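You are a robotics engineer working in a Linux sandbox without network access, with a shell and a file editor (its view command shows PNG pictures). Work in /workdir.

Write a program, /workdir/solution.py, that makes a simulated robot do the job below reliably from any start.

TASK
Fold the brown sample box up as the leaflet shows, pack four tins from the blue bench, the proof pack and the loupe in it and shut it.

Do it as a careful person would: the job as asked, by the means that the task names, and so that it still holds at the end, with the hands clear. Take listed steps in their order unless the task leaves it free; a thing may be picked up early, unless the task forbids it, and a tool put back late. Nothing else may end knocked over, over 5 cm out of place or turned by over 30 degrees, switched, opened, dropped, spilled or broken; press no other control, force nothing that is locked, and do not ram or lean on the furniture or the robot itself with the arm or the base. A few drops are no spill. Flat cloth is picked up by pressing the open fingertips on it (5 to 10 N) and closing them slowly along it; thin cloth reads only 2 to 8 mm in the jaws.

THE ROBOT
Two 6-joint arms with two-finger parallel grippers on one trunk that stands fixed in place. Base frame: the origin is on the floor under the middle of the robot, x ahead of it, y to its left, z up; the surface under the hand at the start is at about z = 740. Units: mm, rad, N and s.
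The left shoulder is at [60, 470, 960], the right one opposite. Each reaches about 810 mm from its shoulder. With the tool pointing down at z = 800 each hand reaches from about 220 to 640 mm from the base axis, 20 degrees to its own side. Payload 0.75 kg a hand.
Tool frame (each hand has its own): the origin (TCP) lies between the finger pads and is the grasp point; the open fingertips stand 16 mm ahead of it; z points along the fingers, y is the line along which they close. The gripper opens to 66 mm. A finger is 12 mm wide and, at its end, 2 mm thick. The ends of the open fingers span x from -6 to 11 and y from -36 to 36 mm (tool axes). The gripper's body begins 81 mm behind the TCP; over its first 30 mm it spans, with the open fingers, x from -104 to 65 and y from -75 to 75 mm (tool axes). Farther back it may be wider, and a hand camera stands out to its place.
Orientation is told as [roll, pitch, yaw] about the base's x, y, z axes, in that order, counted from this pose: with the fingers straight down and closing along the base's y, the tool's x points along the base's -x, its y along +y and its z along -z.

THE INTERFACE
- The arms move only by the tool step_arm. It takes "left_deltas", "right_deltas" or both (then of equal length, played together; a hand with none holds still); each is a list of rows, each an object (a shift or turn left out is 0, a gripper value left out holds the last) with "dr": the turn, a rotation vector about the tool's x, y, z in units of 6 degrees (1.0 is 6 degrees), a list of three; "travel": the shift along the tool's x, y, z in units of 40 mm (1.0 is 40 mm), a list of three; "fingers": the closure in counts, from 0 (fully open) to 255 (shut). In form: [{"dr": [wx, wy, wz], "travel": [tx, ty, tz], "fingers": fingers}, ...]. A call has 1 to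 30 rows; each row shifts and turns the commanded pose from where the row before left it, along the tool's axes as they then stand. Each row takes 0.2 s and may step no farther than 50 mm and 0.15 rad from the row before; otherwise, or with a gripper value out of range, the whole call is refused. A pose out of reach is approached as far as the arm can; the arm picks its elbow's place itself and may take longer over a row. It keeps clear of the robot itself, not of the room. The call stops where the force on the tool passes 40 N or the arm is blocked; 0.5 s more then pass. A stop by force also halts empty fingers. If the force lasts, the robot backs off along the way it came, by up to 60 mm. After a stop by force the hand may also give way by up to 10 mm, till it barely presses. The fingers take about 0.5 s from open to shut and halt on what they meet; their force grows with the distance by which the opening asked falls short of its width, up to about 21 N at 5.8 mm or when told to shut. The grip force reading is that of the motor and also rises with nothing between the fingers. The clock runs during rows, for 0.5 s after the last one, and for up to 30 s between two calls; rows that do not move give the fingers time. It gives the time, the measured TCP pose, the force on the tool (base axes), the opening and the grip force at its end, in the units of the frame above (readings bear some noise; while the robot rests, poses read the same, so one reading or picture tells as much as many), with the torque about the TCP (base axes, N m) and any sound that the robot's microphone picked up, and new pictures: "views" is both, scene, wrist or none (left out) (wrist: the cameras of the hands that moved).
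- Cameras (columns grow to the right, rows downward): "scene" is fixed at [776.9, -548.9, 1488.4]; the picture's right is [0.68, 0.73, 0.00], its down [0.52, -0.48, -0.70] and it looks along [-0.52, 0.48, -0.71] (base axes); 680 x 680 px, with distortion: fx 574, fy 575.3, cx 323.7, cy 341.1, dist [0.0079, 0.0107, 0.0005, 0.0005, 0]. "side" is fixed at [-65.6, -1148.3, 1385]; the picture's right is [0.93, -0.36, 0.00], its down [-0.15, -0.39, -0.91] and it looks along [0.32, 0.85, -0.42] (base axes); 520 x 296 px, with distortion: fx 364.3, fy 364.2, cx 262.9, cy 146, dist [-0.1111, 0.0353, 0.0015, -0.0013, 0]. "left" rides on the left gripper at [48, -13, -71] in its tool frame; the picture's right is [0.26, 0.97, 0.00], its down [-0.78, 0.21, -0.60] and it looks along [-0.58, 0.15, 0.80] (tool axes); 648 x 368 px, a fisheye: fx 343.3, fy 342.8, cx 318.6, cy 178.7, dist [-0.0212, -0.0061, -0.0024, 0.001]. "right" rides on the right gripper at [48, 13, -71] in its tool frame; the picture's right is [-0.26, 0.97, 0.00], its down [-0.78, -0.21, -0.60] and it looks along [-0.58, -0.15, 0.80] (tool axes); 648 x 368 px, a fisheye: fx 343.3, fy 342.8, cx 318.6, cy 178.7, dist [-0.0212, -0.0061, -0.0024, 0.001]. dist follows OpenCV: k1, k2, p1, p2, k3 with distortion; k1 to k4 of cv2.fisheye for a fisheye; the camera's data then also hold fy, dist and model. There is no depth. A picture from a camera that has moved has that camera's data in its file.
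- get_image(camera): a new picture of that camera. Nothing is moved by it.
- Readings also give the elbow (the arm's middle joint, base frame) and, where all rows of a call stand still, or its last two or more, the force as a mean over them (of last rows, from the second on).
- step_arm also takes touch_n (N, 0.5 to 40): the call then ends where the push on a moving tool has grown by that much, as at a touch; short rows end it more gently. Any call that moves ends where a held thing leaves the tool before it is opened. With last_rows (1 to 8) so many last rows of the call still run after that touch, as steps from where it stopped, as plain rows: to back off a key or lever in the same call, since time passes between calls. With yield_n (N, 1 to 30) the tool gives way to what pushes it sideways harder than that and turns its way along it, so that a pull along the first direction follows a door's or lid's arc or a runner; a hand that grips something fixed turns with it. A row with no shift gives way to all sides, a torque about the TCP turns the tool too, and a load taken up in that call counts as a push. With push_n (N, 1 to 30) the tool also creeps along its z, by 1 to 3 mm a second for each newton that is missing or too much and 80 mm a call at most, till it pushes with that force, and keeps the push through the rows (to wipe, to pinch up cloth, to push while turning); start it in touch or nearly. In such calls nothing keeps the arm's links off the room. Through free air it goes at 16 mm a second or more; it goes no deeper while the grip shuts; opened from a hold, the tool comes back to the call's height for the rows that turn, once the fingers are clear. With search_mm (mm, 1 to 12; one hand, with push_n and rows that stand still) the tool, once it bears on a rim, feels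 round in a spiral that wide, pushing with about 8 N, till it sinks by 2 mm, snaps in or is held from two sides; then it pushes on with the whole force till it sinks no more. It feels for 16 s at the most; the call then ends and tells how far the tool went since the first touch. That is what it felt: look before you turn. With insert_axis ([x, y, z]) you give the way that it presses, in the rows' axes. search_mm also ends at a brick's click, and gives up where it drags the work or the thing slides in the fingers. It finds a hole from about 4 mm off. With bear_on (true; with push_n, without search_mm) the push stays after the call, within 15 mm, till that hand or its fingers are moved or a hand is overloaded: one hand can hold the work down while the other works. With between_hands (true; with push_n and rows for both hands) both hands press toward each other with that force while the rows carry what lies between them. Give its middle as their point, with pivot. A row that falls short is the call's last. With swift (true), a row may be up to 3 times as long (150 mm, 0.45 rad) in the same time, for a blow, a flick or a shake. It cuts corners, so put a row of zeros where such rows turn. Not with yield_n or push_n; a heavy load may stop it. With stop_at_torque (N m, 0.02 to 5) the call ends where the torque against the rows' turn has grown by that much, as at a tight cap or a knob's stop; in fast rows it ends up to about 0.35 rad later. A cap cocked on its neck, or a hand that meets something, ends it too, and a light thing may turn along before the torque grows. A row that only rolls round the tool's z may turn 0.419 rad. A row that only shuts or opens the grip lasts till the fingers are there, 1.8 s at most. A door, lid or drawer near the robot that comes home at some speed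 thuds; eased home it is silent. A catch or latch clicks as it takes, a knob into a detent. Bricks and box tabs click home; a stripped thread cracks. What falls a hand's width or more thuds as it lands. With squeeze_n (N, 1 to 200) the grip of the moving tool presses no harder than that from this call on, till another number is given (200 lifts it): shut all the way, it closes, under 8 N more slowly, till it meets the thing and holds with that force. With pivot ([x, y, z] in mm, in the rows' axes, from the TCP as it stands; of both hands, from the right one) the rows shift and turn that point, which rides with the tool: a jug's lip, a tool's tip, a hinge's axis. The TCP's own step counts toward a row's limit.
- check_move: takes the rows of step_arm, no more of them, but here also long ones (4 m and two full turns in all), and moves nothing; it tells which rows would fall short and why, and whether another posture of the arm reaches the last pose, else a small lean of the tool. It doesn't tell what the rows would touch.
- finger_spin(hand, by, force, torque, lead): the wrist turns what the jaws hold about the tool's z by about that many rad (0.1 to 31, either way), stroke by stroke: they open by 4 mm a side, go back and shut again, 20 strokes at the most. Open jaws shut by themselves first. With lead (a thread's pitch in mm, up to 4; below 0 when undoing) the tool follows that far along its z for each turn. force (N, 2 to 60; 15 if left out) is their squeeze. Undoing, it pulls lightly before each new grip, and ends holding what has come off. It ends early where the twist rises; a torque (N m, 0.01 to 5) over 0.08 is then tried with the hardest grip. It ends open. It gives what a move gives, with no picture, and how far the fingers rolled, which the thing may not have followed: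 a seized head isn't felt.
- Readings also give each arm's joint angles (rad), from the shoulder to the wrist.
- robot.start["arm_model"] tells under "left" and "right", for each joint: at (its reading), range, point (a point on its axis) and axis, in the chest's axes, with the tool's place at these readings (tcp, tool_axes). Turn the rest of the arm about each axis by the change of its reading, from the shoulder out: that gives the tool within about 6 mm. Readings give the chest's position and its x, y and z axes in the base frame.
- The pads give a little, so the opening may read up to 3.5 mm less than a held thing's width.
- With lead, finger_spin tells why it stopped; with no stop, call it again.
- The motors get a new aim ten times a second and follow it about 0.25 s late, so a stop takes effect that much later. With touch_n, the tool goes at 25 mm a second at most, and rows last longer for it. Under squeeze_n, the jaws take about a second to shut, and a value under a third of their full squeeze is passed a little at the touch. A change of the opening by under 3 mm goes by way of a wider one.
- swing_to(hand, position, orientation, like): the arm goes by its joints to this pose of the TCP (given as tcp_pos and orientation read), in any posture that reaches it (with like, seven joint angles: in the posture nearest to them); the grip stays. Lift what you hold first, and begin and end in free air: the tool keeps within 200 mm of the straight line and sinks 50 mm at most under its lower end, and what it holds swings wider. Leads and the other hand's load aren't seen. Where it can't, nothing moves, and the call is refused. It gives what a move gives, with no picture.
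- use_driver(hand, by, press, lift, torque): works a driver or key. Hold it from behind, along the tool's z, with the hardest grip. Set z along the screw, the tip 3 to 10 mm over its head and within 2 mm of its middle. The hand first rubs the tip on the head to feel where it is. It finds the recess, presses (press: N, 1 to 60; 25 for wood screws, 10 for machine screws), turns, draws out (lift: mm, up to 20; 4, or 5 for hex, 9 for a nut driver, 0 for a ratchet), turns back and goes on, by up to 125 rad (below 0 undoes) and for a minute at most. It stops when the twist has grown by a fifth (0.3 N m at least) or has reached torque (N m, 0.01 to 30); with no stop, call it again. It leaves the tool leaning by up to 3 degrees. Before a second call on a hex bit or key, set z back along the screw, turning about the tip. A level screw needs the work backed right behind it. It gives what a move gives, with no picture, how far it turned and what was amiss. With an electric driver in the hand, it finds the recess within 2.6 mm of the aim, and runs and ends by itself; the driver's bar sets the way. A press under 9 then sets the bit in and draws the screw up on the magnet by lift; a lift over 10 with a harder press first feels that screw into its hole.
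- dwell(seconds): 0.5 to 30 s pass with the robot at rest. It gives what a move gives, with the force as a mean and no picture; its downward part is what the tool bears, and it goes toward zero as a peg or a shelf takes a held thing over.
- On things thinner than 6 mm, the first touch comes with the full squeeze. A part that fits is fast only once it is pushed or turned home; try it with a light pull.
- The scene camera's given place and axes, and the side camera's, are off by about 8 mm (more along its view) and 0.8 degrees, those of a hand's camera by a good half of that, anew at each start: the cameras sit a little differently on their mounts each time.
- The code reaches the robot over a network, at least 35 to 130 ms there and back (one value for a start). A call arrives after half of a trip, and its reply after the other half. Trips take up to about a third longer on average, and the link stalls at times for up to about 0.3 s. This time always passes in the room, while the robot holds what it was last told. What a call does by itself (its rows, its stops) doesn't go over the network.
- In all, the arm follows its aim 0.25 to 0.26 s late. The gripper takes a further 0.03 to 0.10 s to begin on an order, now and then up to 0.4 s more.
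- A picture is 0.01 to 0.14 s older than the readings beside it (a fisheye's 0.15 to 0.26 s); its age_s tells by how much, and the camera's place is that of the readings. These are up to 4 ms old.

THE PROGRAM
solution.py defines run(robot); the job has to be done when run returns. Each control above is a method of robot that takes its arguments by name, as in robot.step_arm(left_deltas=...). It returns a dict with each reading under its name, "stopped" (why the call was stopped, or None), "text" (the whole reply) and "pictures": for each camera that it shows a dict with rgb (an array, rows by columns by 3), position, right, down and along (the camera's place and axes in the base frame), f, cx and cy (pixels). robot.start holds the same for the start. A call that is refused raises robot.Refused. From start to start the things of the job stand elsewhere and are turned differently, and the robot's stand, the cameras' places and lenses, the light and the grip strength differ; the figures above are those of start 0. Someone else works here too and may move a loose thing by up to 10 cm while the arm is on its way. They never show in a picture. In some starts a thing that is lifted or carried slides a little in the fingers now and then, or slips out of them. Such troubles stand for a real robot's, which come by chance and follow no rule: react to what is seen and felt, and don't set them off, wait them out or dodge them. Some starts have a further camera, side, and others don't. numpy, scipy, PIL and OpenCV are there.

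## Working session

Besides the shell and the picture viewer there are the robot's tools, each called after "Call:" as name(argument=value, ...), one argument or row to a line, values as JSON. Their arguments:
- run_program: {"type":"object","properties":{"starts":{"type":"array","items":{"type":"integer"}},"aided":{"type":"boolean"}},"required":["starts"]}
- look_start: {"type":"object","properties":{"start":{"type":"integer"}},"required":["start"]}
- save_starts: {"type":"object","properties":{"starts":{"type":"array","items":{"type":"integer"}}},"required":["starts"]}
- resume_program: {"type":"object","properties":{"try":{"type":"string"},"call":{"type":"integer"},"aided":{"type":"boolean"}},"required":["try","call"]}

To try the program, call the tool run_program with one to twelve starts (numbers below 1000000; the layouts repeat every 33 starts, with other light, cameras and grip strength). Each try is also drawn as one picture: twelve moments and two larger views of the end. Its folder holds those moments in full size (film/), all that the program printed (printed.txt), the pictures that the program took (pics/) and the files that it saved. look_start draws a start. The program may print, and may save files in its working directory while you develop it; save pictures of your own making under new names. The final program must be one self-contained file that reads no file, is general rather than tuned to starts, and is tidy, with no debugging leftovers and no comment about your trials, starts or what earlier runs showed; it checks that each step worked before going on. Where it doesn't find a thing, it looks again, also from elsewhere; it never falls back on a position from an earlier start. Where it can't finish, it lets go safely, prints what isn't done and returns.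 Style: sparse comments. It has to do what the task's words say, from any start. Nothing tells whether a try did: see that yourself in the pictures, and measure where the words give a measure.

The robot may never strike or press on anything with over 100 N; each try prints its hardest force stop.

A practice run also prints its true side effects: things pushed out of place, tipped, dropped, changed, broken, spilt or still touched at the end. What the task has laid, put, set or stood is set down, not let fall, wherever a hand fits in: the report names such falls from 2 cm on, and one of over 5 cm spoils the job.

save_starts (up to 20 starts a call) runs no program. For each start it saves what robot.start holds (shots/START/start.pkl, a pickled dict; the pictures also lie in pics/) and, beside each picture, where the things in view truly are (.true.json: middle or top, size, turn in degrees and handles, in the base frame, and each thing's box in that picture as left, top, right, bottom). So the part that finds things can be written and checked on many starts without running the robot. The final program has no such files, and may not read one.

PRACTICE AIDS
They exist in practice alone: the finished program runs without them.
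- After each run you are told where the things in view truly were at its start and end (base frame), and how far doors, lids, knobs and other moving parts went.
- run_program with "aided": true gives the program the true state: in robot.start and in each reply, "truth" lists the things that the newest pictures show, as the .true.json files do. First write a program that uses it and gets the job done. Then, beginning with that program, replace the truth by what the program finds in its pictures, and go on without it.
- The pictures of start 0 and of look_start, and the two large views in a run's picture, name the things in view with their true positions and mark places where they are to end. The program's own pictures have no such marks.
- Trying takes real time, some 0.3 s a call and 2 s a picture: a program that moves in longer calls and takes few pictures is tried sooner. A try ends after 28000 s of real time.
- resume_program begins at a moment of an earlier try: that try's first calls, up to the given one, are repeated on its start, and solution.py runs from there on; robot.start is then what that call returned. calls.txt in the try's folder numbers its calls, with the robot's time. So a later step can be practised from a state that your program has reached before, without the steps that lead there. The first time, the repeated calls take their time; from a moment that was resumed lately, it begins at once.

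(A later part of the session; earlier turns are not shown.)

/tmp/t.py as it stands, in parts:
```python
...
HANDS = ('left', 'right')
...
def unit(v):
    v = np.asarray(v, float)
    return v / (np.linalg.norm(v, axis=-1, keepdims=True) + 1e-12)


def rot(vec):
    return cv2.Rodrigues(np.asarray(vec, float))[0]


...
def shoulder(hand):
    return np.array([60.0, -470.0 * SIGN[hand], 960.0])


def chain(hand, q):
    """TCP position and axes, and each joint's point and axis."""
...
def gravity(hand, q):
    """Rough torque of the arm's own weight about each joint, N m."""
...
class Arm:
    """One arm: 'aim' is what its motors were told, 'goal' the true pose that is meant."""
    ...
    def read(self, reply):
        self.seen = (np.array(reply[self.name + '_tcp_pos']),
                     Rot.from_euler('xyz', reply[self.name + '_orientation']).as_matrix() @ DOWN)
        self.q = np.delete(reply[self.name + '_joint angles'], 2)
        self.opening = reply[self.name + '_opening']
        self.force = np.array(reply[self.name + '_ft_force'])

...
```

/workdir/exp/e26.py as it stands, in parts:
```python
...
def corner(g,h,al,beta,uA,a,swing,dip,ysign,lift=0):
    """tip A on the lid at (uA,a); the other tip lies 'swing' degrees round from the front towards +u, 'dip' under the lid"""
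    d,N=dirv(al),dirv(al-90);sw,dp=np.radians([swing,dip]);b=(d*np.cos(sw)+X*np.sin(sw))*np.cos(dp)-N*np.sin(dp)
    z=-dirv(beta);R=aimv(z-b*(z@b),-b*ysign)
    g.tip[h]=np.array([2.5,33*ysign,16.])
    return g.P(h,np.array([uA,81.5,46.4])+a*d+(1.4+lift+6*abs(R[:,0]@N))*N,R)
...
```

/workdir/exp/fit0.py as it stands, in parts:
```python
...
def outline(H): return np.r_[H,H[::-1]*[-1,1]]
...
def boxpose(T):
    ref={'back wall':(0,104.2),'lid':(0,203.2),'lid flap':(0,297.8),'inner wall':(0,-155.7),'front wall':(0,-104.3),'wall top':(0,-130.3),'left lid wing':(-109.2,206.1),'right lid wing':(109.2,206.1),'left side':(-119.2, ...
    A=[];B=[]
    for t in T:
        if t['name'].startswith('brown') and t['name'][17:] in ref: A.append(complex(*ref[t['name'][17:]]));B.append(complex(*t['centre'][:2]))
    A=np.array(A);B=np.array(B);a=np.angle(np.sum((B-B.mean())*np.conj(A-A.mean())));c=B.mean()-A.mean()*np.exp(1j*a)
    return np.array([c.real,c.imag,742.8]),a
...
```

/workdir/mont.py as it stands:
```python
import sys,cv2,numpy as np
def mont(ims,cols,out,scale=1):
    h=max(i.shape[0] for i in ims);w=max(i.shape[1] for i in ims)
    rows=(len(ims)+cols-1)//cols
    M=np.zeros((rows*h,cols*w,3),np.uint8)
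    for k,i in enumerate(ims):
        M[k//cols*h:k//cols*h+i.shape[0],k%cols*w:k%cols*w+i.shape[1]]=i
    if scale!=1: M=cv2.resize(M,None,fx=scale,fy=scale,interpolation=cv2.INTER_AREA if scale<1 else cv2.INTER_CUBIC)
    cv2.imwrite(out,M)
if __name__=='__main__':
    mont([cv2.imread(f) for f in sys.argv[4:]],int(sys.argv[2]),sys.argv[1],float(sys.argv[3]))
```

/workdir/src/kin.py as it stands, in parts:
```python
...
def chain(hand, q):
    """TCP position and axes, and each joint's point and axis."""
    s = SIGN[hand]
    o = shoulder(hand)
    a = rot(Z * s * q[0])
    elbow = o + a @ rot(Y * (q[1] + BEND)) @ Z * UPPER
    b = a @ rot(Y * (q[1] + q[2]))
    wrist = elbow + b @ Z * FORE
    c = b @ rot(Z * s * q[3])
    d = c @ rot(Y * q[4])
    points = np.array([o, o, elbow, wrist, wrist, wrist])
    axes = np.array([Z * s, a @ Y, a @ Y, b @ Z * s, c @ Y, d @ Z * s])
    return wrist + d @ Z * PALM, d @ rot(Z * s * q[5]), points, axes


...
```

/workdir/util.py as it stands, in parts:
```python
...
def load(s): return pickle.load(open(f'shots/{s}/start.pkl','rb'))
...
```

```bash
cd /workdir && cat > src/sight.py <<'E'


BENCH, CARD = 740.0, 2.8
SIDE, END, EAR, WALL, LID, WING = 96.3, 81.5, 78.2, 45.0, 153.2, 92.1


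def mirrored(half):
    return half + [(-u, v) for u, v in half[::-1]]


def panels():
    """The flat blank: name -> parent, a point of the crease, the way out from it, outline."""
    parts = {
        'base': (None, (0, 0), X, mirrored([(SIDE, -END), (SIDE, END)])),
        'front': ('base', (0, -END), -Y, mirrored([(95, -126.9), (95, -END)])),
        'top': ('front', (0, -126.9), -Y, mirrored([(93.2, -133.5), (93.5, -126.9)])),
        'inner': ('top', (0, -133.5), -Y, mirrored([(37, -174.9), (39.1, -177.8), (69.1, -177.8), (71, -174.8),
                                                   (90.4, -174.8), (93.2, -133.5)])),
        'back': ('base', (0, END), Y, mirrored([(95, END), (95, 126.5)])),
        'lid': ('back', (0, 126.5), Y, mirrored([(WING, 126.5), (WING, 279.4)])),
        'flap': ('lid', (0, 279.7), Y, mirrored([(86.5, 279.4), (74.9, 314.6)]))}
    for s, name in ((1, 'far'), (-1, 'near')):
        def flip(outline):
            return [(s * u, v) for u, v in outline[::s]]
        parts[name + ' side'] = ('base', (s * SIDE, 0), s * X,
                                 flip([(SIDE, -EAR), (140.6, -EAR), (140.6, EAR), (SIDE, EAR)]))
        parts[name + ' front ear'] = (name + ' side', (0, -EAR), -Y, flip(
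            [(98.5, -EAR), (98.5, -135.8), (128.7, -135.6), (138.7, -116.1), (138.6, -EAR)]))
        parts[name + ' back ear'] = (name + ' side', (0, EAR), Y, flip(
            [(138.6, EAR), (138.8, 110), (128.7, 129.8), (98.6, 129.8), (98.6, EAR)]))
        parts[name + ' wing'] = ('lid', (s * WING, 0), s * X, flip(
            [(WING, 131.5), (102.6, 135.4), (114.9, 147.9), (128.2, 171.7), (128.2, 257.1), (WING, 271.3)]))
    return parts


def rim_points(outline, step=4.0):
    """Points along an outline and the way out from each; none counts near a corner."""
    corners = np.c_[np.array(outline, float), np.zeros(len(outline))]
    points, normals = [], []
    for a, b in zip(corners, np.roll(corners, -1, 0)):
        length = np.linalg.norm(b - a)
        for t in np.linspace(0, 1, int(length / step) + 1, endpoint=False):
            points.append(a + (b - a) * t)
            normals.append(np.cross(unit(b - a), Z) * (t > 0))
    return np.array(points), np.array(normals)


PANELS = panels()
NAMES = list(PANELS)
RIMS = [rim_points(PANELS[name][3]) for name in NAMES]
RIM_POINT, RIM_OUT = (np.concatenate(column) for column in zip(*RIMS))
RIM_PANEL = np.concatenate([np.full(len(rim[0]), i) for i, rim in enumerate(RIMS)])
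CARRIED_BY = np.eye(len(NAMES))
for child in NAMES[1:]:
    CARRIED_BY[NAMES.index(child)] += CARRIED_BY[NAMES.index(PANELS[child][0])]


class Unknown:
    def __init__(self, spread, value=0.0):
        self.spread = np.array(spread, float)
        self.value = np.zeros(len(spread)) + value
        self.expected = self.value.copy()


def solve(terms):
    """One Gauss-Newton step over terms of (what is missing, {unknown: slopes})."""
    unknowns = list({u: None for _, slopes in terms for u in slopes})
    ends = np.cumsum([0] + [len(u.value) for u in unknowns])
    where = {u: np.arange(a, b) for u, a, b in zip(unknowns, ends, ends[1:])}
    weight = np.concatenate([u.spread for u in unknowns]) ** -2
    normal, pull = np.diag(weight), weight * np.concatenate([u.expected - u.value for u in unknowns])
    for missing, slopes in terms:
        index, J = np.concatenate([where[u] for u in slopes]), np.hstack(list(slopes.values()))
        normal[np.ix_(index, index)] += J.T @ J
        pull[index] += J.T @ missing
    covariance = np.linalg.inv(normal)
    for u in unknowns:
        u.value += covariance[where[u]] @ pull
        u.doubt = np.sqrt(np.diag(covariance)[where[u]])


class Box:
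    """Where the box lies (x, y, yaw) and how far each crease is folded."""

    def __init__(self, place):
        self.place = Unknown([100, 100, 0.5], place)
        self.folds = Unknown(np.full(len(NAMES), 1e-4))

    @property
    def frame(self):
        return np.r_[self.place.value[:2], BENCH], rot(Z * self.place.value[2])

    def __getitem__(self, name):
        return np.degrees(self.folds.value[NAMES.index(name)])

    def expect(self, name, degrees, spread):
        i = NAMES.index(name)
        self.folds.value[i] = self.folds.expected[i] = np.radians(degrees)
        self.folds.spread[i] = np.radians(spread)

    def shape(self):
        """Rim points with their outward and face normals, and each crease's point and axis."""
        centre, turn = self.frame
        frames, creases = {None: (centre + Z * CARD / 2, turn)}, []
        for (name, (parent, at, out, _)), angle in zip(PANELS.items(), self.folds.value):
            (p, R), at, axis = frames[parent], np.r_[at, 0.0], np.cross(out, Z)
            folded = R @ rot(axis * angle)
            frames[name] = (p + R @ at - folded @ at, folded)
            creases.append((p + R @ at, R @ axis))
        p, R = (np.array([frames[name][k] for name in NAMES])[RIM_PANEL] for k in (0, 1))
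        return (p + np.einsum('nij,nj->ni', R, RIM_POINT), np.einsum('nij,nj->ni', R, RIM_OUT), R[:, :, 2],
                np.array(creases))


class Camera:
    def __init__(self, joints=None):
        self.joints = joints
        self.mount = Unknown([4] * 3 + [0.008] * 3 if joints else [12] * 3 + [0.02] * 3)
        self.card = None


class View:
    """A picture, and where its camera truly stood."""

    def __init__(self, camera, picture, arm=None):
        self.camera, self.picture = camera, picture
        self.rgb = cv2.GaussianBlur(np.asarray(picture['rgb'], np.float32), (0, 0), 0.7)
        self.given = (np.array(picture['position'], float),
                      Rot.from_matrix(np.c_[picture['right'], picture['down'], picture['along']]).as_matrix())
        self.hand = arm and (arm.name, arm.q, arm.seen)
        self.slack = Unknown([0.5] * 3 + [0.002] * 3 if arm else [0.2] * 3 + [0.0004] * 3)
        self.edges = None
        self.place()

    def place(self):
        p, R = self.given
        if self.hand:
            name, q, seen = self.hand
            tcp, axes, points, joints = chain(name, q + self.camera.joints.value)
            turn = axes @ seen[1].T
            p, R = tcp + seen[0] - chain(name, q)[0] + turn @ (p - seen[0]), turn @ R
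            self.by_joints = np.r_[np.cross(joints, p - points).T, joints.T]
        self.by_mount = np.kron(np.eye(2), R)
        shift = self.by_mount @ self.camera.mount.value + self.slack.value
        self.eye, self.axes = p + shift[:3], rot(shift[3:]) @ R

    def project(self, points):
        x, y, z = np.moveaxis((points - self.eye) @ self.axes, -1, 0)
        lens = self.picture
        k = lens.get('dist', np.zeros(5))
        if lens.get('model') == 'fisheye':
            r = np.hypot(x, y) + 1e-9
            t = np.arctan2(r, z)
            scale = t * np.polyval([k[3], k[2], k[1], k[0], 1], np.minimum(t * t, 1.7)) / r
            a, b = x * scale, y * scale
        else:
            x, y = np.clip(np.array([x, y]) / np.maximum(z, 1), -3, 3)
            r2 = np.minimum(x * x + y * y, 1.2)
            scale = np.polyval([k[4], k[1], k[0], 1], r2)
            a = x * scale + 2 * k[2] * x * y + k[3] * (r2 + 2 * x * x)
            b = y * scale + 2 * k[3] * x * y + k[2] * (r2 + 2 * y * y)
        return np.stack([lens['f'] * a + lens['cx'], lens.get('fy', lens['f']) * b + lens['cy']], -1)

    def colours(self):
        """Balance white on the card, and tell card (+1) from open background (-1) and from dark parts (0)."""
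        log = np.log(self.rgb + 4)
        warm, green, bright = log[..., 0] - log[..., 2], log @ np.float32([-0.5, 1, -0.5]), self.rgb.max(-1)
        if self.camera.card is None:
            near = sample(np.dstack([warm, green, bright]), self.project(grid(250, 560, -220, 300, 4, BENCH)))
            near = near[(near[..., 0] > 0.16) & (near[..., 0] < 0.9) & (near[..., 2] > 80)]
            self.camera.card = np.median(near, 0) if len(near) > 150 else None
        card = np.array([0.45, 0.035, 190]) if self.camera.card is None else self.camera.card
        warm, green = warm - card[0], green - card[1]
        cast, tint = card[0] - 0.4, card[1] - 0.03
        self.balanced = self.rgb * np.exp([-cast / 2, -tint, cast / 2]).astype(np.float32)
        is_card = (warm > -0.17 - 0.12 * (bright > 250)) & (warm < 0.3) & (np.abs(green) < 0.09) & (bright > 35)
        is_open = (warm < -0.3) & ((bright > 0.6 * card[2]) | (warm < -0.53) & (bright > 50))
        self.kind = is_card.astype(np.float32) - is_open

    def silhouette(self, box):
        points, _, faces, _ = box.shape()
        mask = np.zeros(self.kind.shape, np.uint8)
        for side in (-1, 0, 1):
            pixels = np.round(self.project(points + faces * side * CARD / 2) * 8).astype(np.int32)
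            for i in range(len(NAMES)):
                cv2.fillPoly(mask, [pixels[RIM_PANEL == i]], 1, shift=3)
        return mask

    def find_edges(self, box, reach):
        """Seek the card's edge across the outline that the box should show, so many pixels either way."""
        points, outs, faces, _ = box.shape()
        pixels = self.project(points)
        along = unit(self.project(points + np.cross(faces, outs)) - pixels)
        across = along[:, ::-1] * [1, -1]
        across *= np.sign(np.sum(across * (self.project(points + outs) - pixels), 1))[:, None]
        side = np.sign(np.sum(across * (self.project(points + faces) - pixels), 1)) * CARD / 2
        side[points[:, 2] + faces[:, 2] * side < BENCH + 0.5] = 0
        pixels = self.project(points + faces * side[:, None])
        beyond = pixels[:, None] + across[:, None] * np.array([2.5, 4.5])[:, None]
        index = np.flatnonzero(outs.any(1) & (sample(self.silhouette(box), beyond).max(1) == 0))
        steps = np.arange(-reach - 3, reach + 3.1, 0.5)
        lines = pixels[index, None] + across[index, None] * steps[:, None]
        kind, warm = sample(self.kind, lines), sample(self.balanced[..., 0] - self.balanced[..., 2], lines)
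        drop = warm[:, 5:-7] - warm[:, 7:-5]
        score = drop * (kind[:, :-12] > 0.7) * (kind[:, 12:] < -0.7) / (1 + (steps[6:-6] / reach) ** 2)
        best, rows = np.clip(score.argmax(1), 1, drop.shape[1] - 2), np.arange(len(index))
        before, peak, after = (drop[rows, best + d] for d in (-1, 0, 1))
        found = steps[6:-6][best] + 0.25 * np.clip((after - before) / np.maximum(2 * peak - before - after, 1e-3), -1, 1)
        good = score[rows, best] > 4
        index = index[good]
        self.edges = box, index, side[index, None], pixels[index] + across[index] * found[good, None], across[index], reach

    def term(self, calibrate):
        box, index, side, hits, across, reach = self.edges
        points, _, faces, creases = box.shape()
        points = points[index] + faces[index] * side
        pixels = self.project(points)
        self.misses = np.sum((hits - pixels) * across, 1)
        weight = 0.4 / np.sqrt(1 + (self.misses / max(0.6, reach / 6)) ** 2) / max(1, reach / 6)
        slope = np.stack([np.sum((self.project(points + 0.1 * e) - pixels) * across, 1) for e in (X, Y, Z)], 1)
        slope *= 10 * weight[:, None]
        by_eye = -np.c_[slope, np.cross(points - self.eye, slope)]
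        swing = np.cross(creases[:, 1], points[:, None] - creases[:, 0])
        slopes = {self.slack: by_eye, box.place: np.c_[slope[:, :2], np.cross(points - box.frame[0], slope)[:, 2]],
                  box.folds: np.sum(swing * slope[:, None], 2) * CARRIED_BY[RIM_PANEL[index]]}
        if calibrate:
            slopes[self.camera.mount] = by_eye @ self.by_mount
            if self.hand:
                slopes[self.camera.joints] = by_eye @ self.by_joints
        return self.misses * weight, slopes

    def find_blank(self, cell=5.0):
        """The best match of the flat blank: its share of the full score, and its place."""
        plane = grid(-100, 950, -650, 650, cell, BENCH + CARD)
        seen, best = sample(self.kind, self.project(plane)), (-1, None)
        half = int(330 / cell)
        for yaw in np.radians(np.arange(-90, 91, 3)):
            corners = (RIM_POINT @ rot(Z * yaw).T)[:, :2] / cell + half
            mask = np.zeros((2 * half + 1,) * 2, np.float32)
            for i in range(len(NAMES)):
                cv2.fillPoly(mask, [np.round(corners[RIM_PANEL == i] * 8).astype(np.int32)], 1, shift=3)
            _, score, _, (col, row) = cv2.minMaxLoc(cv2.matchTemplate(seen, mask / mask.sum(), cv2.TM_CCORR))
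            if score > best[0]:
                best = score, np.r_[plane[row + half, col + half, :2], yaw]
        return best


def grid(x0, x1, y0, y1, cell, z):
    x, y = np.meshgrid(np.arange(x0, x1, cell), np.arange(y0, y1, cell))
    return np.dstack([x, y, np.full(x.shape, z)])


def sample(image, pixels):
    if not pixels.size:
        return np.zeros(pixels.shape[:2], np.float32)
    return cv2.remap(image, pixels.astype(np.float32), None, cv2.INTER_LINEAR)


def adjust(views, calibrate=False):
    for _ in range(2):
        solve([view.term(calibrate) for view in views])
        for view in views:
            view.place()


def match(box, views, reaches, earlier=None):
    """Fit the box to new views; with a list of earlier ones, calibrate the cameras and arms on them all."""
    for reach in reaches:
        for view in views:
            view.find_edges(box, reach if view.hand else max(3, reach / 2))
        adjust(views + (earlier or []), earlier is not None)


def align(view, seen, box):
    """Shift a view so that the blank, as seen in it, falls on the box."""
    centre, turn = box.frame[0], Z * (box.place.value[2] - seen[2])
    view.slack.value = np.r_[centre + rot(turn) @ (view.eye - np.r_[seen[:2], BENCH]) - view.eye, turn]
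    view.place()
E
cat > exp/off.py <<'E'
import pickle,sys,time,glob
for f in('kin','arms','sight'): exec(compile(open(f'src/{f}.py').read(),f,'exec'))
from mont import mont
np.set_printoptions(suppress=True,linewidth=190)
REF={'back wall':(0,104.2),'lid':(0,203.2),'lid flap':(0,297.8),'inner wall':(0,-155.7),'front wall':(0,-104.3),'wall top':(0,-130.3),'left lid wing':(-109.2,206.1),'right lid wing':(109.2,206.1),'left side':(-119.2,0),'right side':(119.2,0),'':(0,0),'left back ear':(-119,103.6),'right back ear':(119,103.6),'left front ear':(-119,-106.7),'right front ear':(119,-106.7)}
def boxpose(T):
    A=[];B=[]
    for t in T:
        if t['name'].startswith('brown') and t['name'][17:] in REF: A.append(complex(*REF[t['name'][17:]]));B.append(complex(*t['centre'][:2]))
    A=np.array(A);B=np.array(B);a=np.angle(np.sum((B-B.mean())*np.conj(A-A.mean())));c=B.mean()-A.mean()*np.exp(1j*a)
    return np.array([c.real,c.imag,a])
def draw(v,box=None):
    im=np.clip(v.balanced,0,255).astype(np.uint8)[...,::-1].copy()
    b=box or v.edges[0]
    cs,_=cv2.findContours(v.silhouette(b),cv2.RETR_LIST,cv2.CHAIN_APPROX_NONE);cv2.drawContours(im,cs,-1,(0,0,255),1)
    if v.edges:
        for p in v.edges[3]: cv2.circle(im,tuple(np.round(p).astype(int)),1,(0,255,0),-1)
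    return im
def calib(L,use=range(12)):
    cams={h:Camera(Unknown([.02,.008,.008,.025,.03,.03])) for h in HANDS};cams.update(scene=Camera(),side=Camera())
    V=[];box=None;known=set()
    for i in [k+12*j for k in use for j in(0,1)]+list(range(24,len(L)-1)):
        h,l=L[i];v=View(cams[h],l['pictures'][h],Arm(h,l) if h in HANDS else None);v.colours();v.i=i
        if h not in known:
            sc,seen=v.find_blank();v.sc=sc
            if sc<.15: continue
            box=box or Box(seen);align(v,seen,box);known.add(h)
        match(box,[v],(30,20,12,6,4) if len(V)<8 or h not in HANDS else (12,6,4),V);V.append(v)
    match(box,V,(4,3),[])
    return cams,box,V
if __name__=='__main__':
  for d in sorted(glob.glob('runs/046*')):
    L=pickle.load(open(d+'/log.pkl','rb'));t=time.time();cams,box,V=calib(L)
    e=box.place.value-boxpose(sum([l[1].get('truth',[]) for l in L],[]))
    print(d[-2:],'%.0fs'%(time.time()-t),(e*[1,1,57.3]).round(2),[round(v.sc,2) for v in V if hasattr(v,'sc')],' '.join('%d/%.1f'%(len(v.misses),np.median(np.abs(v.misses))) for v in V if len(v.misses)<25 or np.median(np.abs(v.misses))>.4))
    for h in HANDS: print('   ',np.degrees(cams[h].joints.value).round(2),cams[h].mount.value[:3].round(1),np.degrees(cams[h].mount.value[3:]).round(2),'slack',np.std([v.slack.value/v.slack.spread for v in V if v.camera is cams[h]],0).round(1))
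  print(np.degrees(cams[h].joints.doubt),cams[h].mount.doubt,box.place.doubt)
E
python3 - < exp/off.py
```

```text
33 9s [-7.81 -0.79 -0.55] [0.56, 0.58, 0.92, 0.87] 
    [ 1.34  0.29 -0.1  -1.87  0.51  0.07] [-0.6  1.2 -9.4] [ 0.11 -0.13 -0.1 ] slack [0.4 0.5 0.3 0.6 0.6 0.4]
    [-0.77  0.08 -0.24  2.4   3.19 -1.8 ] [ 0.  -4.2 -2.2] [-0.01  0.24  0.02] slack [0.5 0.6 0.3 0.7 0.7 0.5]
34 7s [-7.41 -5.92 -0.68] [0.45, 0.72, 0.89, 0.82] 25/0.5
    [ 0.1   0.02  0.1   2.57 -0.3  -2.26] [-2.8  2.2 -5.4] [-0.29  0.07  0.28] slack [0.3 0.4 0.2 0.4 0.4 0.3]
    [-0.34  0.17  0.36 -1.09  2.37  0.16] [ 1.2 -1.4 -6. ] [-0.38 -0.06 -0.05] slack [0.3 0.5 0.4 0.4 0.5 0.4]
35 7s [-1.2   2.15  0.22] [0.43, 0.73, 0.98, 0.79] 122/0.5 12/3.0 37/0.5 59/0.4
    [ 0.83  0.16 -0.17 -1.92  0.37 -2.69] [ 3.8 -0.4 -0.6] [ 0.25 -0.03  0.16] slack [0.4 0.5 0.3 0.6 0.4 0.6]
    [ 0.74  0.19 -0.2  -0.54 -0.23 -1.35] [-2.8  0.6  2.1] [0.15 0.13 0.02] slack [0.3 0.5 0.5 0.6 0.6 0.3]
36 8s [-5.3  -3.3  -0.02] [0.47, 0.56, 0.97, 0.88] 208/0.5
    [-1.56 -0.11  0.04  5.28  1.53 -1.93] [1.8 1.5 9.8] [0.14 0.14 0.26] slack [0.3 0.6 0.2 0.5 0.4 0.3]
    [ 0.65  0.48  0.16 -2.09  0.6   1.83] [2.1 7.7 2.2] [-0.08 -0.47 -0.22] slack [0.4 0.3 0.3 0.6 0.7 0.4]
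37 7s [-0.34  3.55  0.23] [0.35, 0.51, 0.6, 0.86] 23/0.5 98/0.5
    [-0.73 -0.08 -0.22  1.25  1.13  3.53] [-1.3 -0.9  4.3] [-0.51  0.08 -0.24] slack [0.3 0.5 0.2 0.6 0.3 0.4]
    [-0.49 -0.02 -0.14  2.98 -0.8  -2.28] [ 1.4 -3.4 -1.2] [-0.01 -0.12 -0.32] slack [0.6 0.4 0.2 0.4 0.6 0.4]
38 7s [ 0.45 -0.09 -0.04] [0.67, 0.28, 0.49, 0.95] 97/0.7 80/0.4 129/0.5 30/0.7 14/0.8 21/0.3 21/0.7
    [ 0.79  0.37  0.11 -1.52 -1.31 -0.05] [-2.9  6.  -4.1] [-0.09  0.27  0.26] slack [0.5 0.6 0.5 0.8 0.8 0.2]
    [ 0.47  0.39 -0.35 -0.51 -0.18  0.85] [-0.1  9.  10.4] [ 0.04 -0.25 -0.1 ] slack [0.3 0.3 0.3 0.4 0.4 0.6]
39 8s [-1.39  2.67  0.45] [0.68, 0.31, 0.89, 0.96] 114/0.4 174/0.4 23/0.1
    [-1.6   0.23  0.34  3.28  0.23 -0.77] [ 4.1  3.  -3.8] [-0.48 -0.12 -0.07] slack [0.3 0.5 0.5 0.8 0.5 0.4]
    [ 0.39  0.04 -0.11  0.99 -1.02  1.15] [ 5.2  3.5 -0.7] [-0.14  0.19  0.17] slack [0.2 0.4 0.2 0.4 0.3 0.3]
40 6s [-1.66  1.46  0.07] [0.63, 0.67, 0.51, 0.96] 
    [ 0.97  0.25 -0.12 -2.3   0.36  1.71] [-4.7 -0.5  6.2] [0.15 0.47 0.25] slack [0.4 0.3 0.2 0.3 0.4 0.4]
    [ 0.87  0.1  -0.18 -0.68 -0.38 -0.63] [ 1.6 -3.9  1. ] [ 0.2  -0.02 -0.08] slack [0.4 0.5 0.2 0.3 0.4 0.5]
41 9s [-3.9  -7.97 -0.68] [0.64, 0.3, 0.38, 0.99] 124/0.5 10/1.3 13/1.4
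    [-0.6  -0.17  0.14  4.26 -0.85 -0.83] [ 4.2  2.6 -0.4] [0.1  0.25 0.2 ] slack [0.3 0.6 0.5 0.7 0.5 0.4]
    [-0.07  0.3   0.06 -1.62  1.96 -1.18] [ 1.4  2.2 -2.9] [-0.01 -0.26 -0.31] slack [0.2 0.4 0.3 0.5 0.4 0.2]
42 9s [3.19 0.75 0.14] [0.65, 0.39, 0.92, 0.93] 29/0.5 18/0.2
    [-0.7   0.14  0.32  1.45 -1.38  0.82] [-2.1 -0.9 -4.5] [-0.61  0.44  0.29] slack [0.3 0.5 0.4 0.7 0.6 0.4]
    [-0.29  0.17 -0.02  1.19 -1.58 -1.41] [ 8.  -0.7 -9.8] [-0.33 -0.12 -0.33] slack [0.3 0.4 0.3 0.4 0.4 0.4]
43 9s [ 0.18 -0.34  0.02] [0.61, 0.48, 0.34, 0.84] 152/0.6 36/1.3
    [-0.68  0.04  0.43  2.26 -1.35 -0.46] [2.5 4.1 7.1] [-0.27  0.18  0.14] slack [0.2 0.5 0.6 0.7 0.4 0.4]
    [ 0.83  0.46 -0.25 -1.52 -0.49 -1.35] [-2.1  3.2 11.5] [-0.04  0.23  0.08] slack [0.3 0.4 0.3 0.4 0.4 0.5]
[0.0985527  0.19966189 0.27542983 0.08119321 0.16040412 0.46136613] [0.57235384 0.64318643 0.76613786 0.00164325 0.00474285 0.00624774] [0.94447118 0.86170405 0.00211199]
```

```bash
cd /workdir && cat > exp/m1.py <<'E'
exec(open('exp/off.py').read().split("if __name__")[0])
D=[]
for d in sorted(glob.glob('runs/046*')):
    L=pickle.load(open(d+'/log.pkl','rb'));cams,box,V=calib(L)
    tp=boxpose(sum([l[1].get('truth',[]) for l in L],[]));c0,R0=box.frame;box.place.value[:]=tp;c1,R1=box.frame;M=R1@R0.T
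    for h in HANDS:
        U=[]
        for v in V:
            if v.camera is not cams[h] or len(v.misses)<40 or np.median(np.abs(v.misses))>.6: continue
            v.eye=c1+M@(v.eye-c0);v.axes=M@v.axes
            r,s=v.term(False);J=s[v.slack];Qm,Rm=np.linalg.qr(J)
            U.append(dict(J=Rm,r=Qm.T@r,eye=v.eye,axes=v.axes,given=v.given,hand=v.hand,i=v.i,prev=np.delete(L[v.i-1][1][h+'_joint angles'],2) if v.i%12 else v.hand[1]))
        D.append((d[-2:],h,U))
pickle.dump(D,open('exp/D.pkl','wb'))
E
python3 - < exp/m1.py; cat > exp/m2.py <<'E'
exec(open('exp/off.py').read().split("if __name__")[0])
D=pickle.load(open('exp/D.pkl','rb'))
SG=dict(j=[.03]*6,m=[5]*3+[.008]*3,g=[1e-5,.003,.003,.03,.03,.05],b=[.005]*6,d=[.004]*6,B=[4]*3+[.01]*3,w=[.03]*3,t=[.03]*3,s=[.02]*6,e=[.015]*6,f=[.015]*6,l=[3]*3)
def pose(v,P):
    h,q,seen=v['hand'];G=v.setdefault('G',gravity(h,q));z=np.zeros(6)
    qq=q+P.get('j',z)+P.get('g',z)*G+P.get('b',z)*np.tanh(G/.05)+P.get('d',z)*np.sign(q-v['prev'])+P.get('s',z)*(q-[.9,.3,1.7,0,.9,0])+P.get('e',z)*np.sin(q)+P.get('f',z)*np.cos(q)
    p,R,pts,_=chain(h,qq);p=p+v.setdefault('dp',seen[0]-chain(h,q)[0])
    if 'l' in P: p=p+P['l']@unit([pts[2]-pts[0],pts[3]-pts[2],p-pts[3]])
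    if 'B' in P: M=rot(P['B'][3:]);p=shoulder(h)+M@(p-shoulder(h))+P['B'][:3];R=M@R
    if 'w' in P: R=rot(P['w'])@R
    if 't' in P: R=R@rot(P['t'])
    T=R@seen[1].T;A=T@v['given'][1]
    return p+T@(v['given'][0]-seen[0])+A@P['m'][:3],A@rot(P['m'][3:]),p,R
def fit(U,mode):
    sg=np.concatenate([SG[k] for k in mode]);ends=np.cumsum([len(SG[k]) for k in mode])[:-1]
    def f(x):
        P=dict(zip(mode,np.split(x*sg,ends)));o=[x]
        for v in U:
            e,A=pose(v,P)[:2];o.append(v['r']-v['J']@np.r_[e-v['eye'],cv2.Rodrigues(A@v['axes'].T)[0].ravel()])
        return np.concatenate(o)
    x=np.zeros(len(sg))
    for _ in range(3):
        r=f(x);J=np.array([(f(x+1e-3*e)-r)*1e3 for e in np.eye(len(x))]).T;x-=np.linalg.lstsq(J,r,rcond=None)[0]
    return np.sum(f(x)**2),dict(zip(mode,np.split(x*sg,ends)))
if __name__=='__main__':
  for mode in('jm','jmg','jmb','jmd','jmB','jmw','jms','jmef','jml','jmgb','jmgB','jmgw','jmgef','jmgbdBwefl'):
    print(mode,np.array([fit(U,mode)[0] for _,_,U in D[:12]]).round().astype(int))
E
python3 - < exp/m2.py
```

```text
jm [161 383  50 620 138 106 135 235 107 204 200  47]
jmg [110 190  34 275  89  73 101 168  68 126 175  41]
jmb [132 264  47 353  81  91 129 204  93 193 191  45]
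jmd [ 56 312  42 463  79  66 133 190  78 131 134  15]
jmB [ 90 144  40  67  75  83  77  91  42 129 156  25]
jmw [140 314  43 478 123 102 124 213  79 181 178  44]
jms [ 88 188  35 108  88  48  92 103  61  96 142  30]
jmef [ 68 177  30 102  78  35  77  94  54  86 103  28]
jml [151 345  42 494  94  72 120 217  96 130 188  44]
jmgb [ 81 171  28 192  60  59  94 140  65 118 132  36]
jmgB [ 67 129  29  58  55  58  68  85  35  85 124  21]
jmgw [ 81 176  31 209  85  67  99 122  53 110 149  34]
jmgef [ 55 136  24  90  58  33  64  82  47  79  87  26]
jmgbdBwefl [15 51 12 21 21 12 32 28 16 27 26 10]
```

```bash
cd /workdir && python3 - <<'E'
exec(open('exp/m2.py').read().split("\nif __name")[0])
for mode in('jmdB','jmdb','jmdg','jmdgb','jmdef','jmdbef','jmdbB','jmdbgB','jmdbgef','jmdbgs'):
    print(mode,np.array([fit(U,mode)[0] for _,_,U in D[:14]]).round().astype(int))
for mode in ('jmdbgB','jmdbgs'):
  R=[fit(U,mode)[1] for _,_,U in D]
  for k in mode:
    A=np.array([r[k] for r in R]);s=np.where(np.array(SG[k])<1,1000,1);print(k,(A.mean(0)*s).round(1),(A.std(0)*s).round(1))
E
```

```text
jmdB [ 39 116  29  55  55  48  68  71  30  68  96  13  65  34]
jmdb [ 54 241  36 313  53  62 127 169  56 125 131  13 158  43]
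jmdg [ 50 180  24 229  57  42  94 135  42 108 124  13 141  40]
jmdgb [ 45 156  24 182  45  39  89 121  37 104 108  13 131  26]
jmdef [ 34 158  27  95  49  24  73  77  39  49  75  11  56  32]
jmdbef [ 34 150  16  72  35  24  71  69  30  46  64  11  54  24]
jmdbB [ 39 107  26  47  34  47  65  69  22  61  91  12  60  30]
jmdbgB [27 81 20 40 27 27 52 57 21 54 79 11 56 21]
jmdbgef [ 31 109  15  65  33  22  58  63  28  40  56  11  48  20]
jmdbgs [ 36 121  17  66  36  24  67  72  31  46  71  11  59  21]
j [-0.8 -0.3 -5.8 11.3  3.5 -8.2] [11.6  8.3  8.  37.5 23.1 26.5]
m [ 0.8  1.3  0.5 -1.5  0.7  0.2] [3.1 3.6 5.4 3.9 4.  3.7]
d [-0.5 -0.5 -0.4 -0.5 -0.1 -1.6] [0.3 0.7 1.  0.6 1.1 0.8]
b [ 0.  -0.  -0.2 -0.  -0.8  1.2] [0.  0.2 0.2 1.6 1.3 2.1]
g [0.  0.2 2.2 6.1 8.4 5.6] [ 0.   0.6  1.  11.5 10.4 11.9]
B [ 2.   0.4 -1.7 -0.8 -3.9  0.4] [4.2 2.  1.6 4.1 4.1 1.3]
j [ -3.6   3.4   0.6   9.7   0.9 -10. ] [15.  11.2 16.7 38.3 27.  28. ]
m [ 0.9  1.6 -0.1 -2.1  0.6  0.2] [3.2 3.8 5.8 4.2 4.1 3.6]
d [-0.1 -0.3 -0.4 -0.2 -0.5 -1.4] [0.8 0.8 1.  0.8 1.4 1.3]
b [ 0.   0.1  0.  -0.5 -0.4  0.5] [0.  0.3 0.5 1.8 1.2 2.2]
g [ 0.   0.7 -1.8 12.7 17.2  1.8] [ 0.   1.7  2.  16.1 12.2 12.5]
s [ -5.9 -10.9  -5.1   4.7   4.4  -0.2] [ 6.8 11.5  2.9  9.   3.6  0.9]
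```

```bash
cd /workdir && python3 - <<'E'
exec(open('exp/off.py').read().split("if __name__")[0])
ims=[];out=[]
for d in sorted(glob.glob('runs/046*')):
    L=pickle.load(open(d+'/log.pkl','rb'));cams,box,V=calib(L)
    for h in HANDS:
        U=[v for v in V if v.camera is cams[h]];med=np.median([v.rgb.max(-1) for v in U],0)
        v=U[0];v.slack.value[:]=0;v.place();n,q,seen=v.hand;p,R=chain(n,q+cams[h].joints.value)[:2];p=p+seen[0]-chain(n,q)[0]
        out.append((h,med,R.T@(v.eye-p),R.T@v.axes,{k:x for k,x in v.picture.items() if k!='rgb'},L[v.i][1][h+'_opening']))
        if len(ims)<24:
          for s in(-1,1):
            P=v.project(p+np.array([[-3.5,s*33,16],[8.5,s*33,16]])@R.T);c=P.mean(0).astype(int)
            im=cv2.cvtColor(cv2.resize(np.sqrt(med[c[1]-40:c[1]+40,c[0]-40:c[0]+40]*255).astype(np.uint8),None,fx=3,fy=3),8)
            for x in P: cv2.circle(im,tuple(((x-c+40.5)*3).astype(int)),3,(0,0,255),-1)
            ims.append(im)
pickle.dump(out,open('exp/tips.pkl','wb'))
mont(ims,8,'view/a.png',.8)
E
```

```text
(no output)
```

View /workdir/view/a.png

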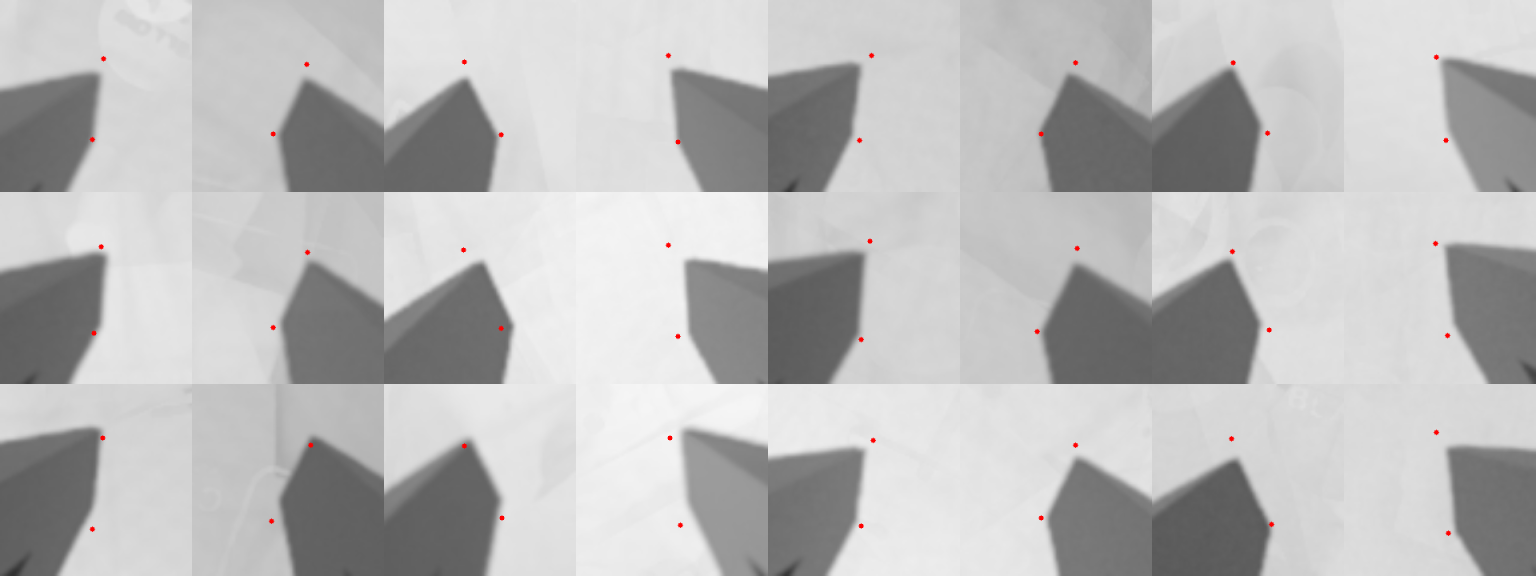

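```bash
cd /workdir && python3 - <<'E'
exec(open('exp/m2.py').read().split("\nif __name")[0])
T=pickle.load(open('exp/tips.pkl','rb'));O=[]
for h,med,e,A,pic,w in T:
    v=View.__new__(View);v.eye,v.axes,v.picture=e,A,pic
    for s in(-1,1):
        tip,inner=v.project(np.array([[-3,s*33.5,15.5],[2.5,s*39,0]]))
        r,c=np.mgrid[:368,:648];near=np.hypot(c-tip[0],r-tip[1])<30
        lo,hi=np.percentile(med[near],[3,70]);P=np.argwhere(near&(med<(lo+hi)/2))[:,::-1]
        d=unit(tip-inner);k=np.argsort(P@d)[-5:];O.append((v,s,w,P[k].mean(0),h))
f=lambda x:np.array([v.project(np.array([x[0],s*(w/2+x[1]),x[2]]))-p for v,s,w,p,h in O])
r=least_squares(lambda x:f(x).ravel(),[-3,0,16],loss='soft_l1');print(r.x,f(r.x).std(0));print(f(r.x).reshape(-1,8).round(1))
# cross validation
FL=np.array([0,.3,2,7,9,5])/1000
SG['P']=[30,30,1e-3,1e-6,1e-6,.05];SG['s']=[.008,.012,.006,.006,.004,.001];SG['g']=[1e-5,.001,.0015,.012,.012,.012];SG['d']=[.001]*6
def lin(U,mode,flex,Bs):
    SG['B']=Bs;P0=fit(U,'jmB')[1];P0['g']=FL*flex;P0['d']=np.full(6,-.0005*(flex and 'd' in mode));P0['s']=np.zeros(6)
    sg=np.concatenate([SG[k] for k in mode]);ends=np.cumsum([len(SG[k]) for k in mode])[:-1]
    def f(x):
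        P=dict(P0);P.update({k:P0[k]+d for k,d in zip(mode,np.split(x*sg,ends))})
        return np.array([np.r_[(o:=pose(v,P))[0]-v['eye'],cv2.Rodrigues(o[1]@v['axes'].T)[0].ravel()] for v in U])
    x=np.zeros(len(sg));t=f(x);J=np.stack([(f(x+1e-3*e)-t)*1e3 for e in np.eye(len(x))],-1)
    x0=np.concatenate([P0[k] if k in'jmB' else np.zeros(6) for k in mode])/sg
    S=np.diag(np.array([.5]*3+[.002]*3)**2);E=[]
    Wm=[np.linalg.cholesky(np.linalg.inv(np.eye(6)+v['J']@S@v['J'].T)).T for v in U]
    for k,u in enumerate(U):
        if u['hand'][2][0][2]>900: continue
        A=np.vstack([np.eye(len(x))]+[W@v['J']@j for i,(v,j,W) in enumerate(zip(U,J,Wm)) if i!=k]);b=np.concatenate([-x0]+[W@(v['r']-v['J']@tt) for i,(v,tt,W) in enumerate(zip(U,t,Wm)) if i!=k])
        xx=np.linalg.lstsq(A,b,rcond=None)[0];r=u['r']-u['J']@(t[k]+J[k]@xx)
        d=9*S@u['J'].T@np.linalg.solve(np.eye(6)+9*u['J']@S@u['J'].T,r);E.append(d[:3]+np.cross(d[3:],u['hand'][2][0]-u['eye']))
    return E
for mode,flex,Bs in(('jmB',0,SG['P']),('jmB',1,SG['P']),('jmBg',1,SG['P']),('jmBs',1,SG['P']),('jmB',1,[30,30,2,.005,.005,.05]),('jmBgs',1,[30,30,2,.005,.005,.05]),('jmBgsd',1,[30,30,2,.005,.005,.05])):
    E=np.array(sum([lin(U,mode,flex,Bs) for _,_,U in D],[]));print(mode,flex,Bs[2],np.sqrt((E**2).mean(0)).round(2),np.percentile(np.linalg.norm(E,axis=1),[50,90,98]).round(2))
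E
```

```text
[ 3.67776759  1.69343755 19.91297055] [2.54933882 4.15906512]
[[ -2.2  -0.8  -1.5  -2.6   1.7  -3.3   1.5  -0.2]
 [  0.3   2.2   0.3  -0.5   1.6  -0.8   0.7   1.3]
 [ -3.9   0.7  -2.2   0.2  -4.9   0.4  -4.    0.1]
 [  0.1  -2.2  -1.   -4.1  -0.8  -7.6  -1.3   0.2]
 [ -1.5  -1.1  -0.1   0.9  -1.1   2.5  -2.    0.8]
 [ -0.1   2.2   1.2  -8.4  -8.9 -22.9  -1.7  -0.3]
 [ -3.1   2.6  -3.7   1.9  -1.2  -0.3  -0.    1.8]
 [ -1.3  -1.2  -0.8  -2.9  -1.6  -3.2   0.4  -0.8]
 [  4.6   0.9   3.8   3.2   3.   -0.8   2.8   1.7]
 [ -0.7   2.5  -2.5   2.    0.1  -0.7   0.1   3.2]
 [ -0.7  -0.1  -1.8   0.3  -2.7   0.7  -7.5  -2.2]]
jmB 0 0.001 [0.42 0.64 0.4 ] [0.74 1.22 1.76]
jmB 1 0.001 [0.43 0.5  0.4 ] [0.65 1.1  1.65]
jmBg 1 0.001 [0.42 0.49 0.4 ] [0.65 1.11 1.5 ]
jmBs 1 0.001 [0.42 0.44 0.4 ] [0.61 1.06 1.47]
jmB 1 2 [0.42 0.47 0.38] [0.61 1.09 1.44]
jmBgs 1 2 [0.39 0.4  0.39] [0.57 0.99 1.29]
jmBgsd 1 2 [0.41 0.4  0.37] [0.59 1.04 1.39]
```

```bash
cd /workdir && python3 - <<'E'
exec(open('exp/off.py').read().split("if __name__")[0])
ims=[]
for d in sorted(glob.glob('runs/046*')):
    L=pickle.load(open(d+'/log.pkl','rb'));cams,box,V=calib(L)
    G=grid(150,830,-560,680,2,BENCH);acc=0;wt=1e-9
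    for h in HANDS:
        U=[v for v in V if v.camera is cams[h]];med=np.percentile([v.rgb.max(-1) for v in U],70,0)
        clear=cv2.erode((med>110).astype(np.float32),np.ones((15,15)))
        for v in U:
            m=v.project(G);D=np.linalg.norm(G-v.eye,axis=-1);w=(sample(clear,m)>.99)*((v.eye[2]-740)/D)**8
            acc=acc+sample(v.balanced,m)*w[...,None];wt=wt+w
    im=np.clip(acc/wt[...,None],0,255).astype(np.uint8).transpose(1,0,2)[::-1,::-1,::-1].copy()
    px=lambda x,y:(int((680-y)/2),int((830-x)/2))
    cv2.rectangle(im,px(219,-197),px(501,296),(0,0,255));cv2.rectangle(im,px(264,-100),px(456,62),(0,255,0));cv2.putText(im,str(int(d[-2:])-33),(5,20),0,.7,(0,255,255),2)
    ims.append(im)
mont(ims,3,'view/a.png',1)
E
```

```text
(no output)
```

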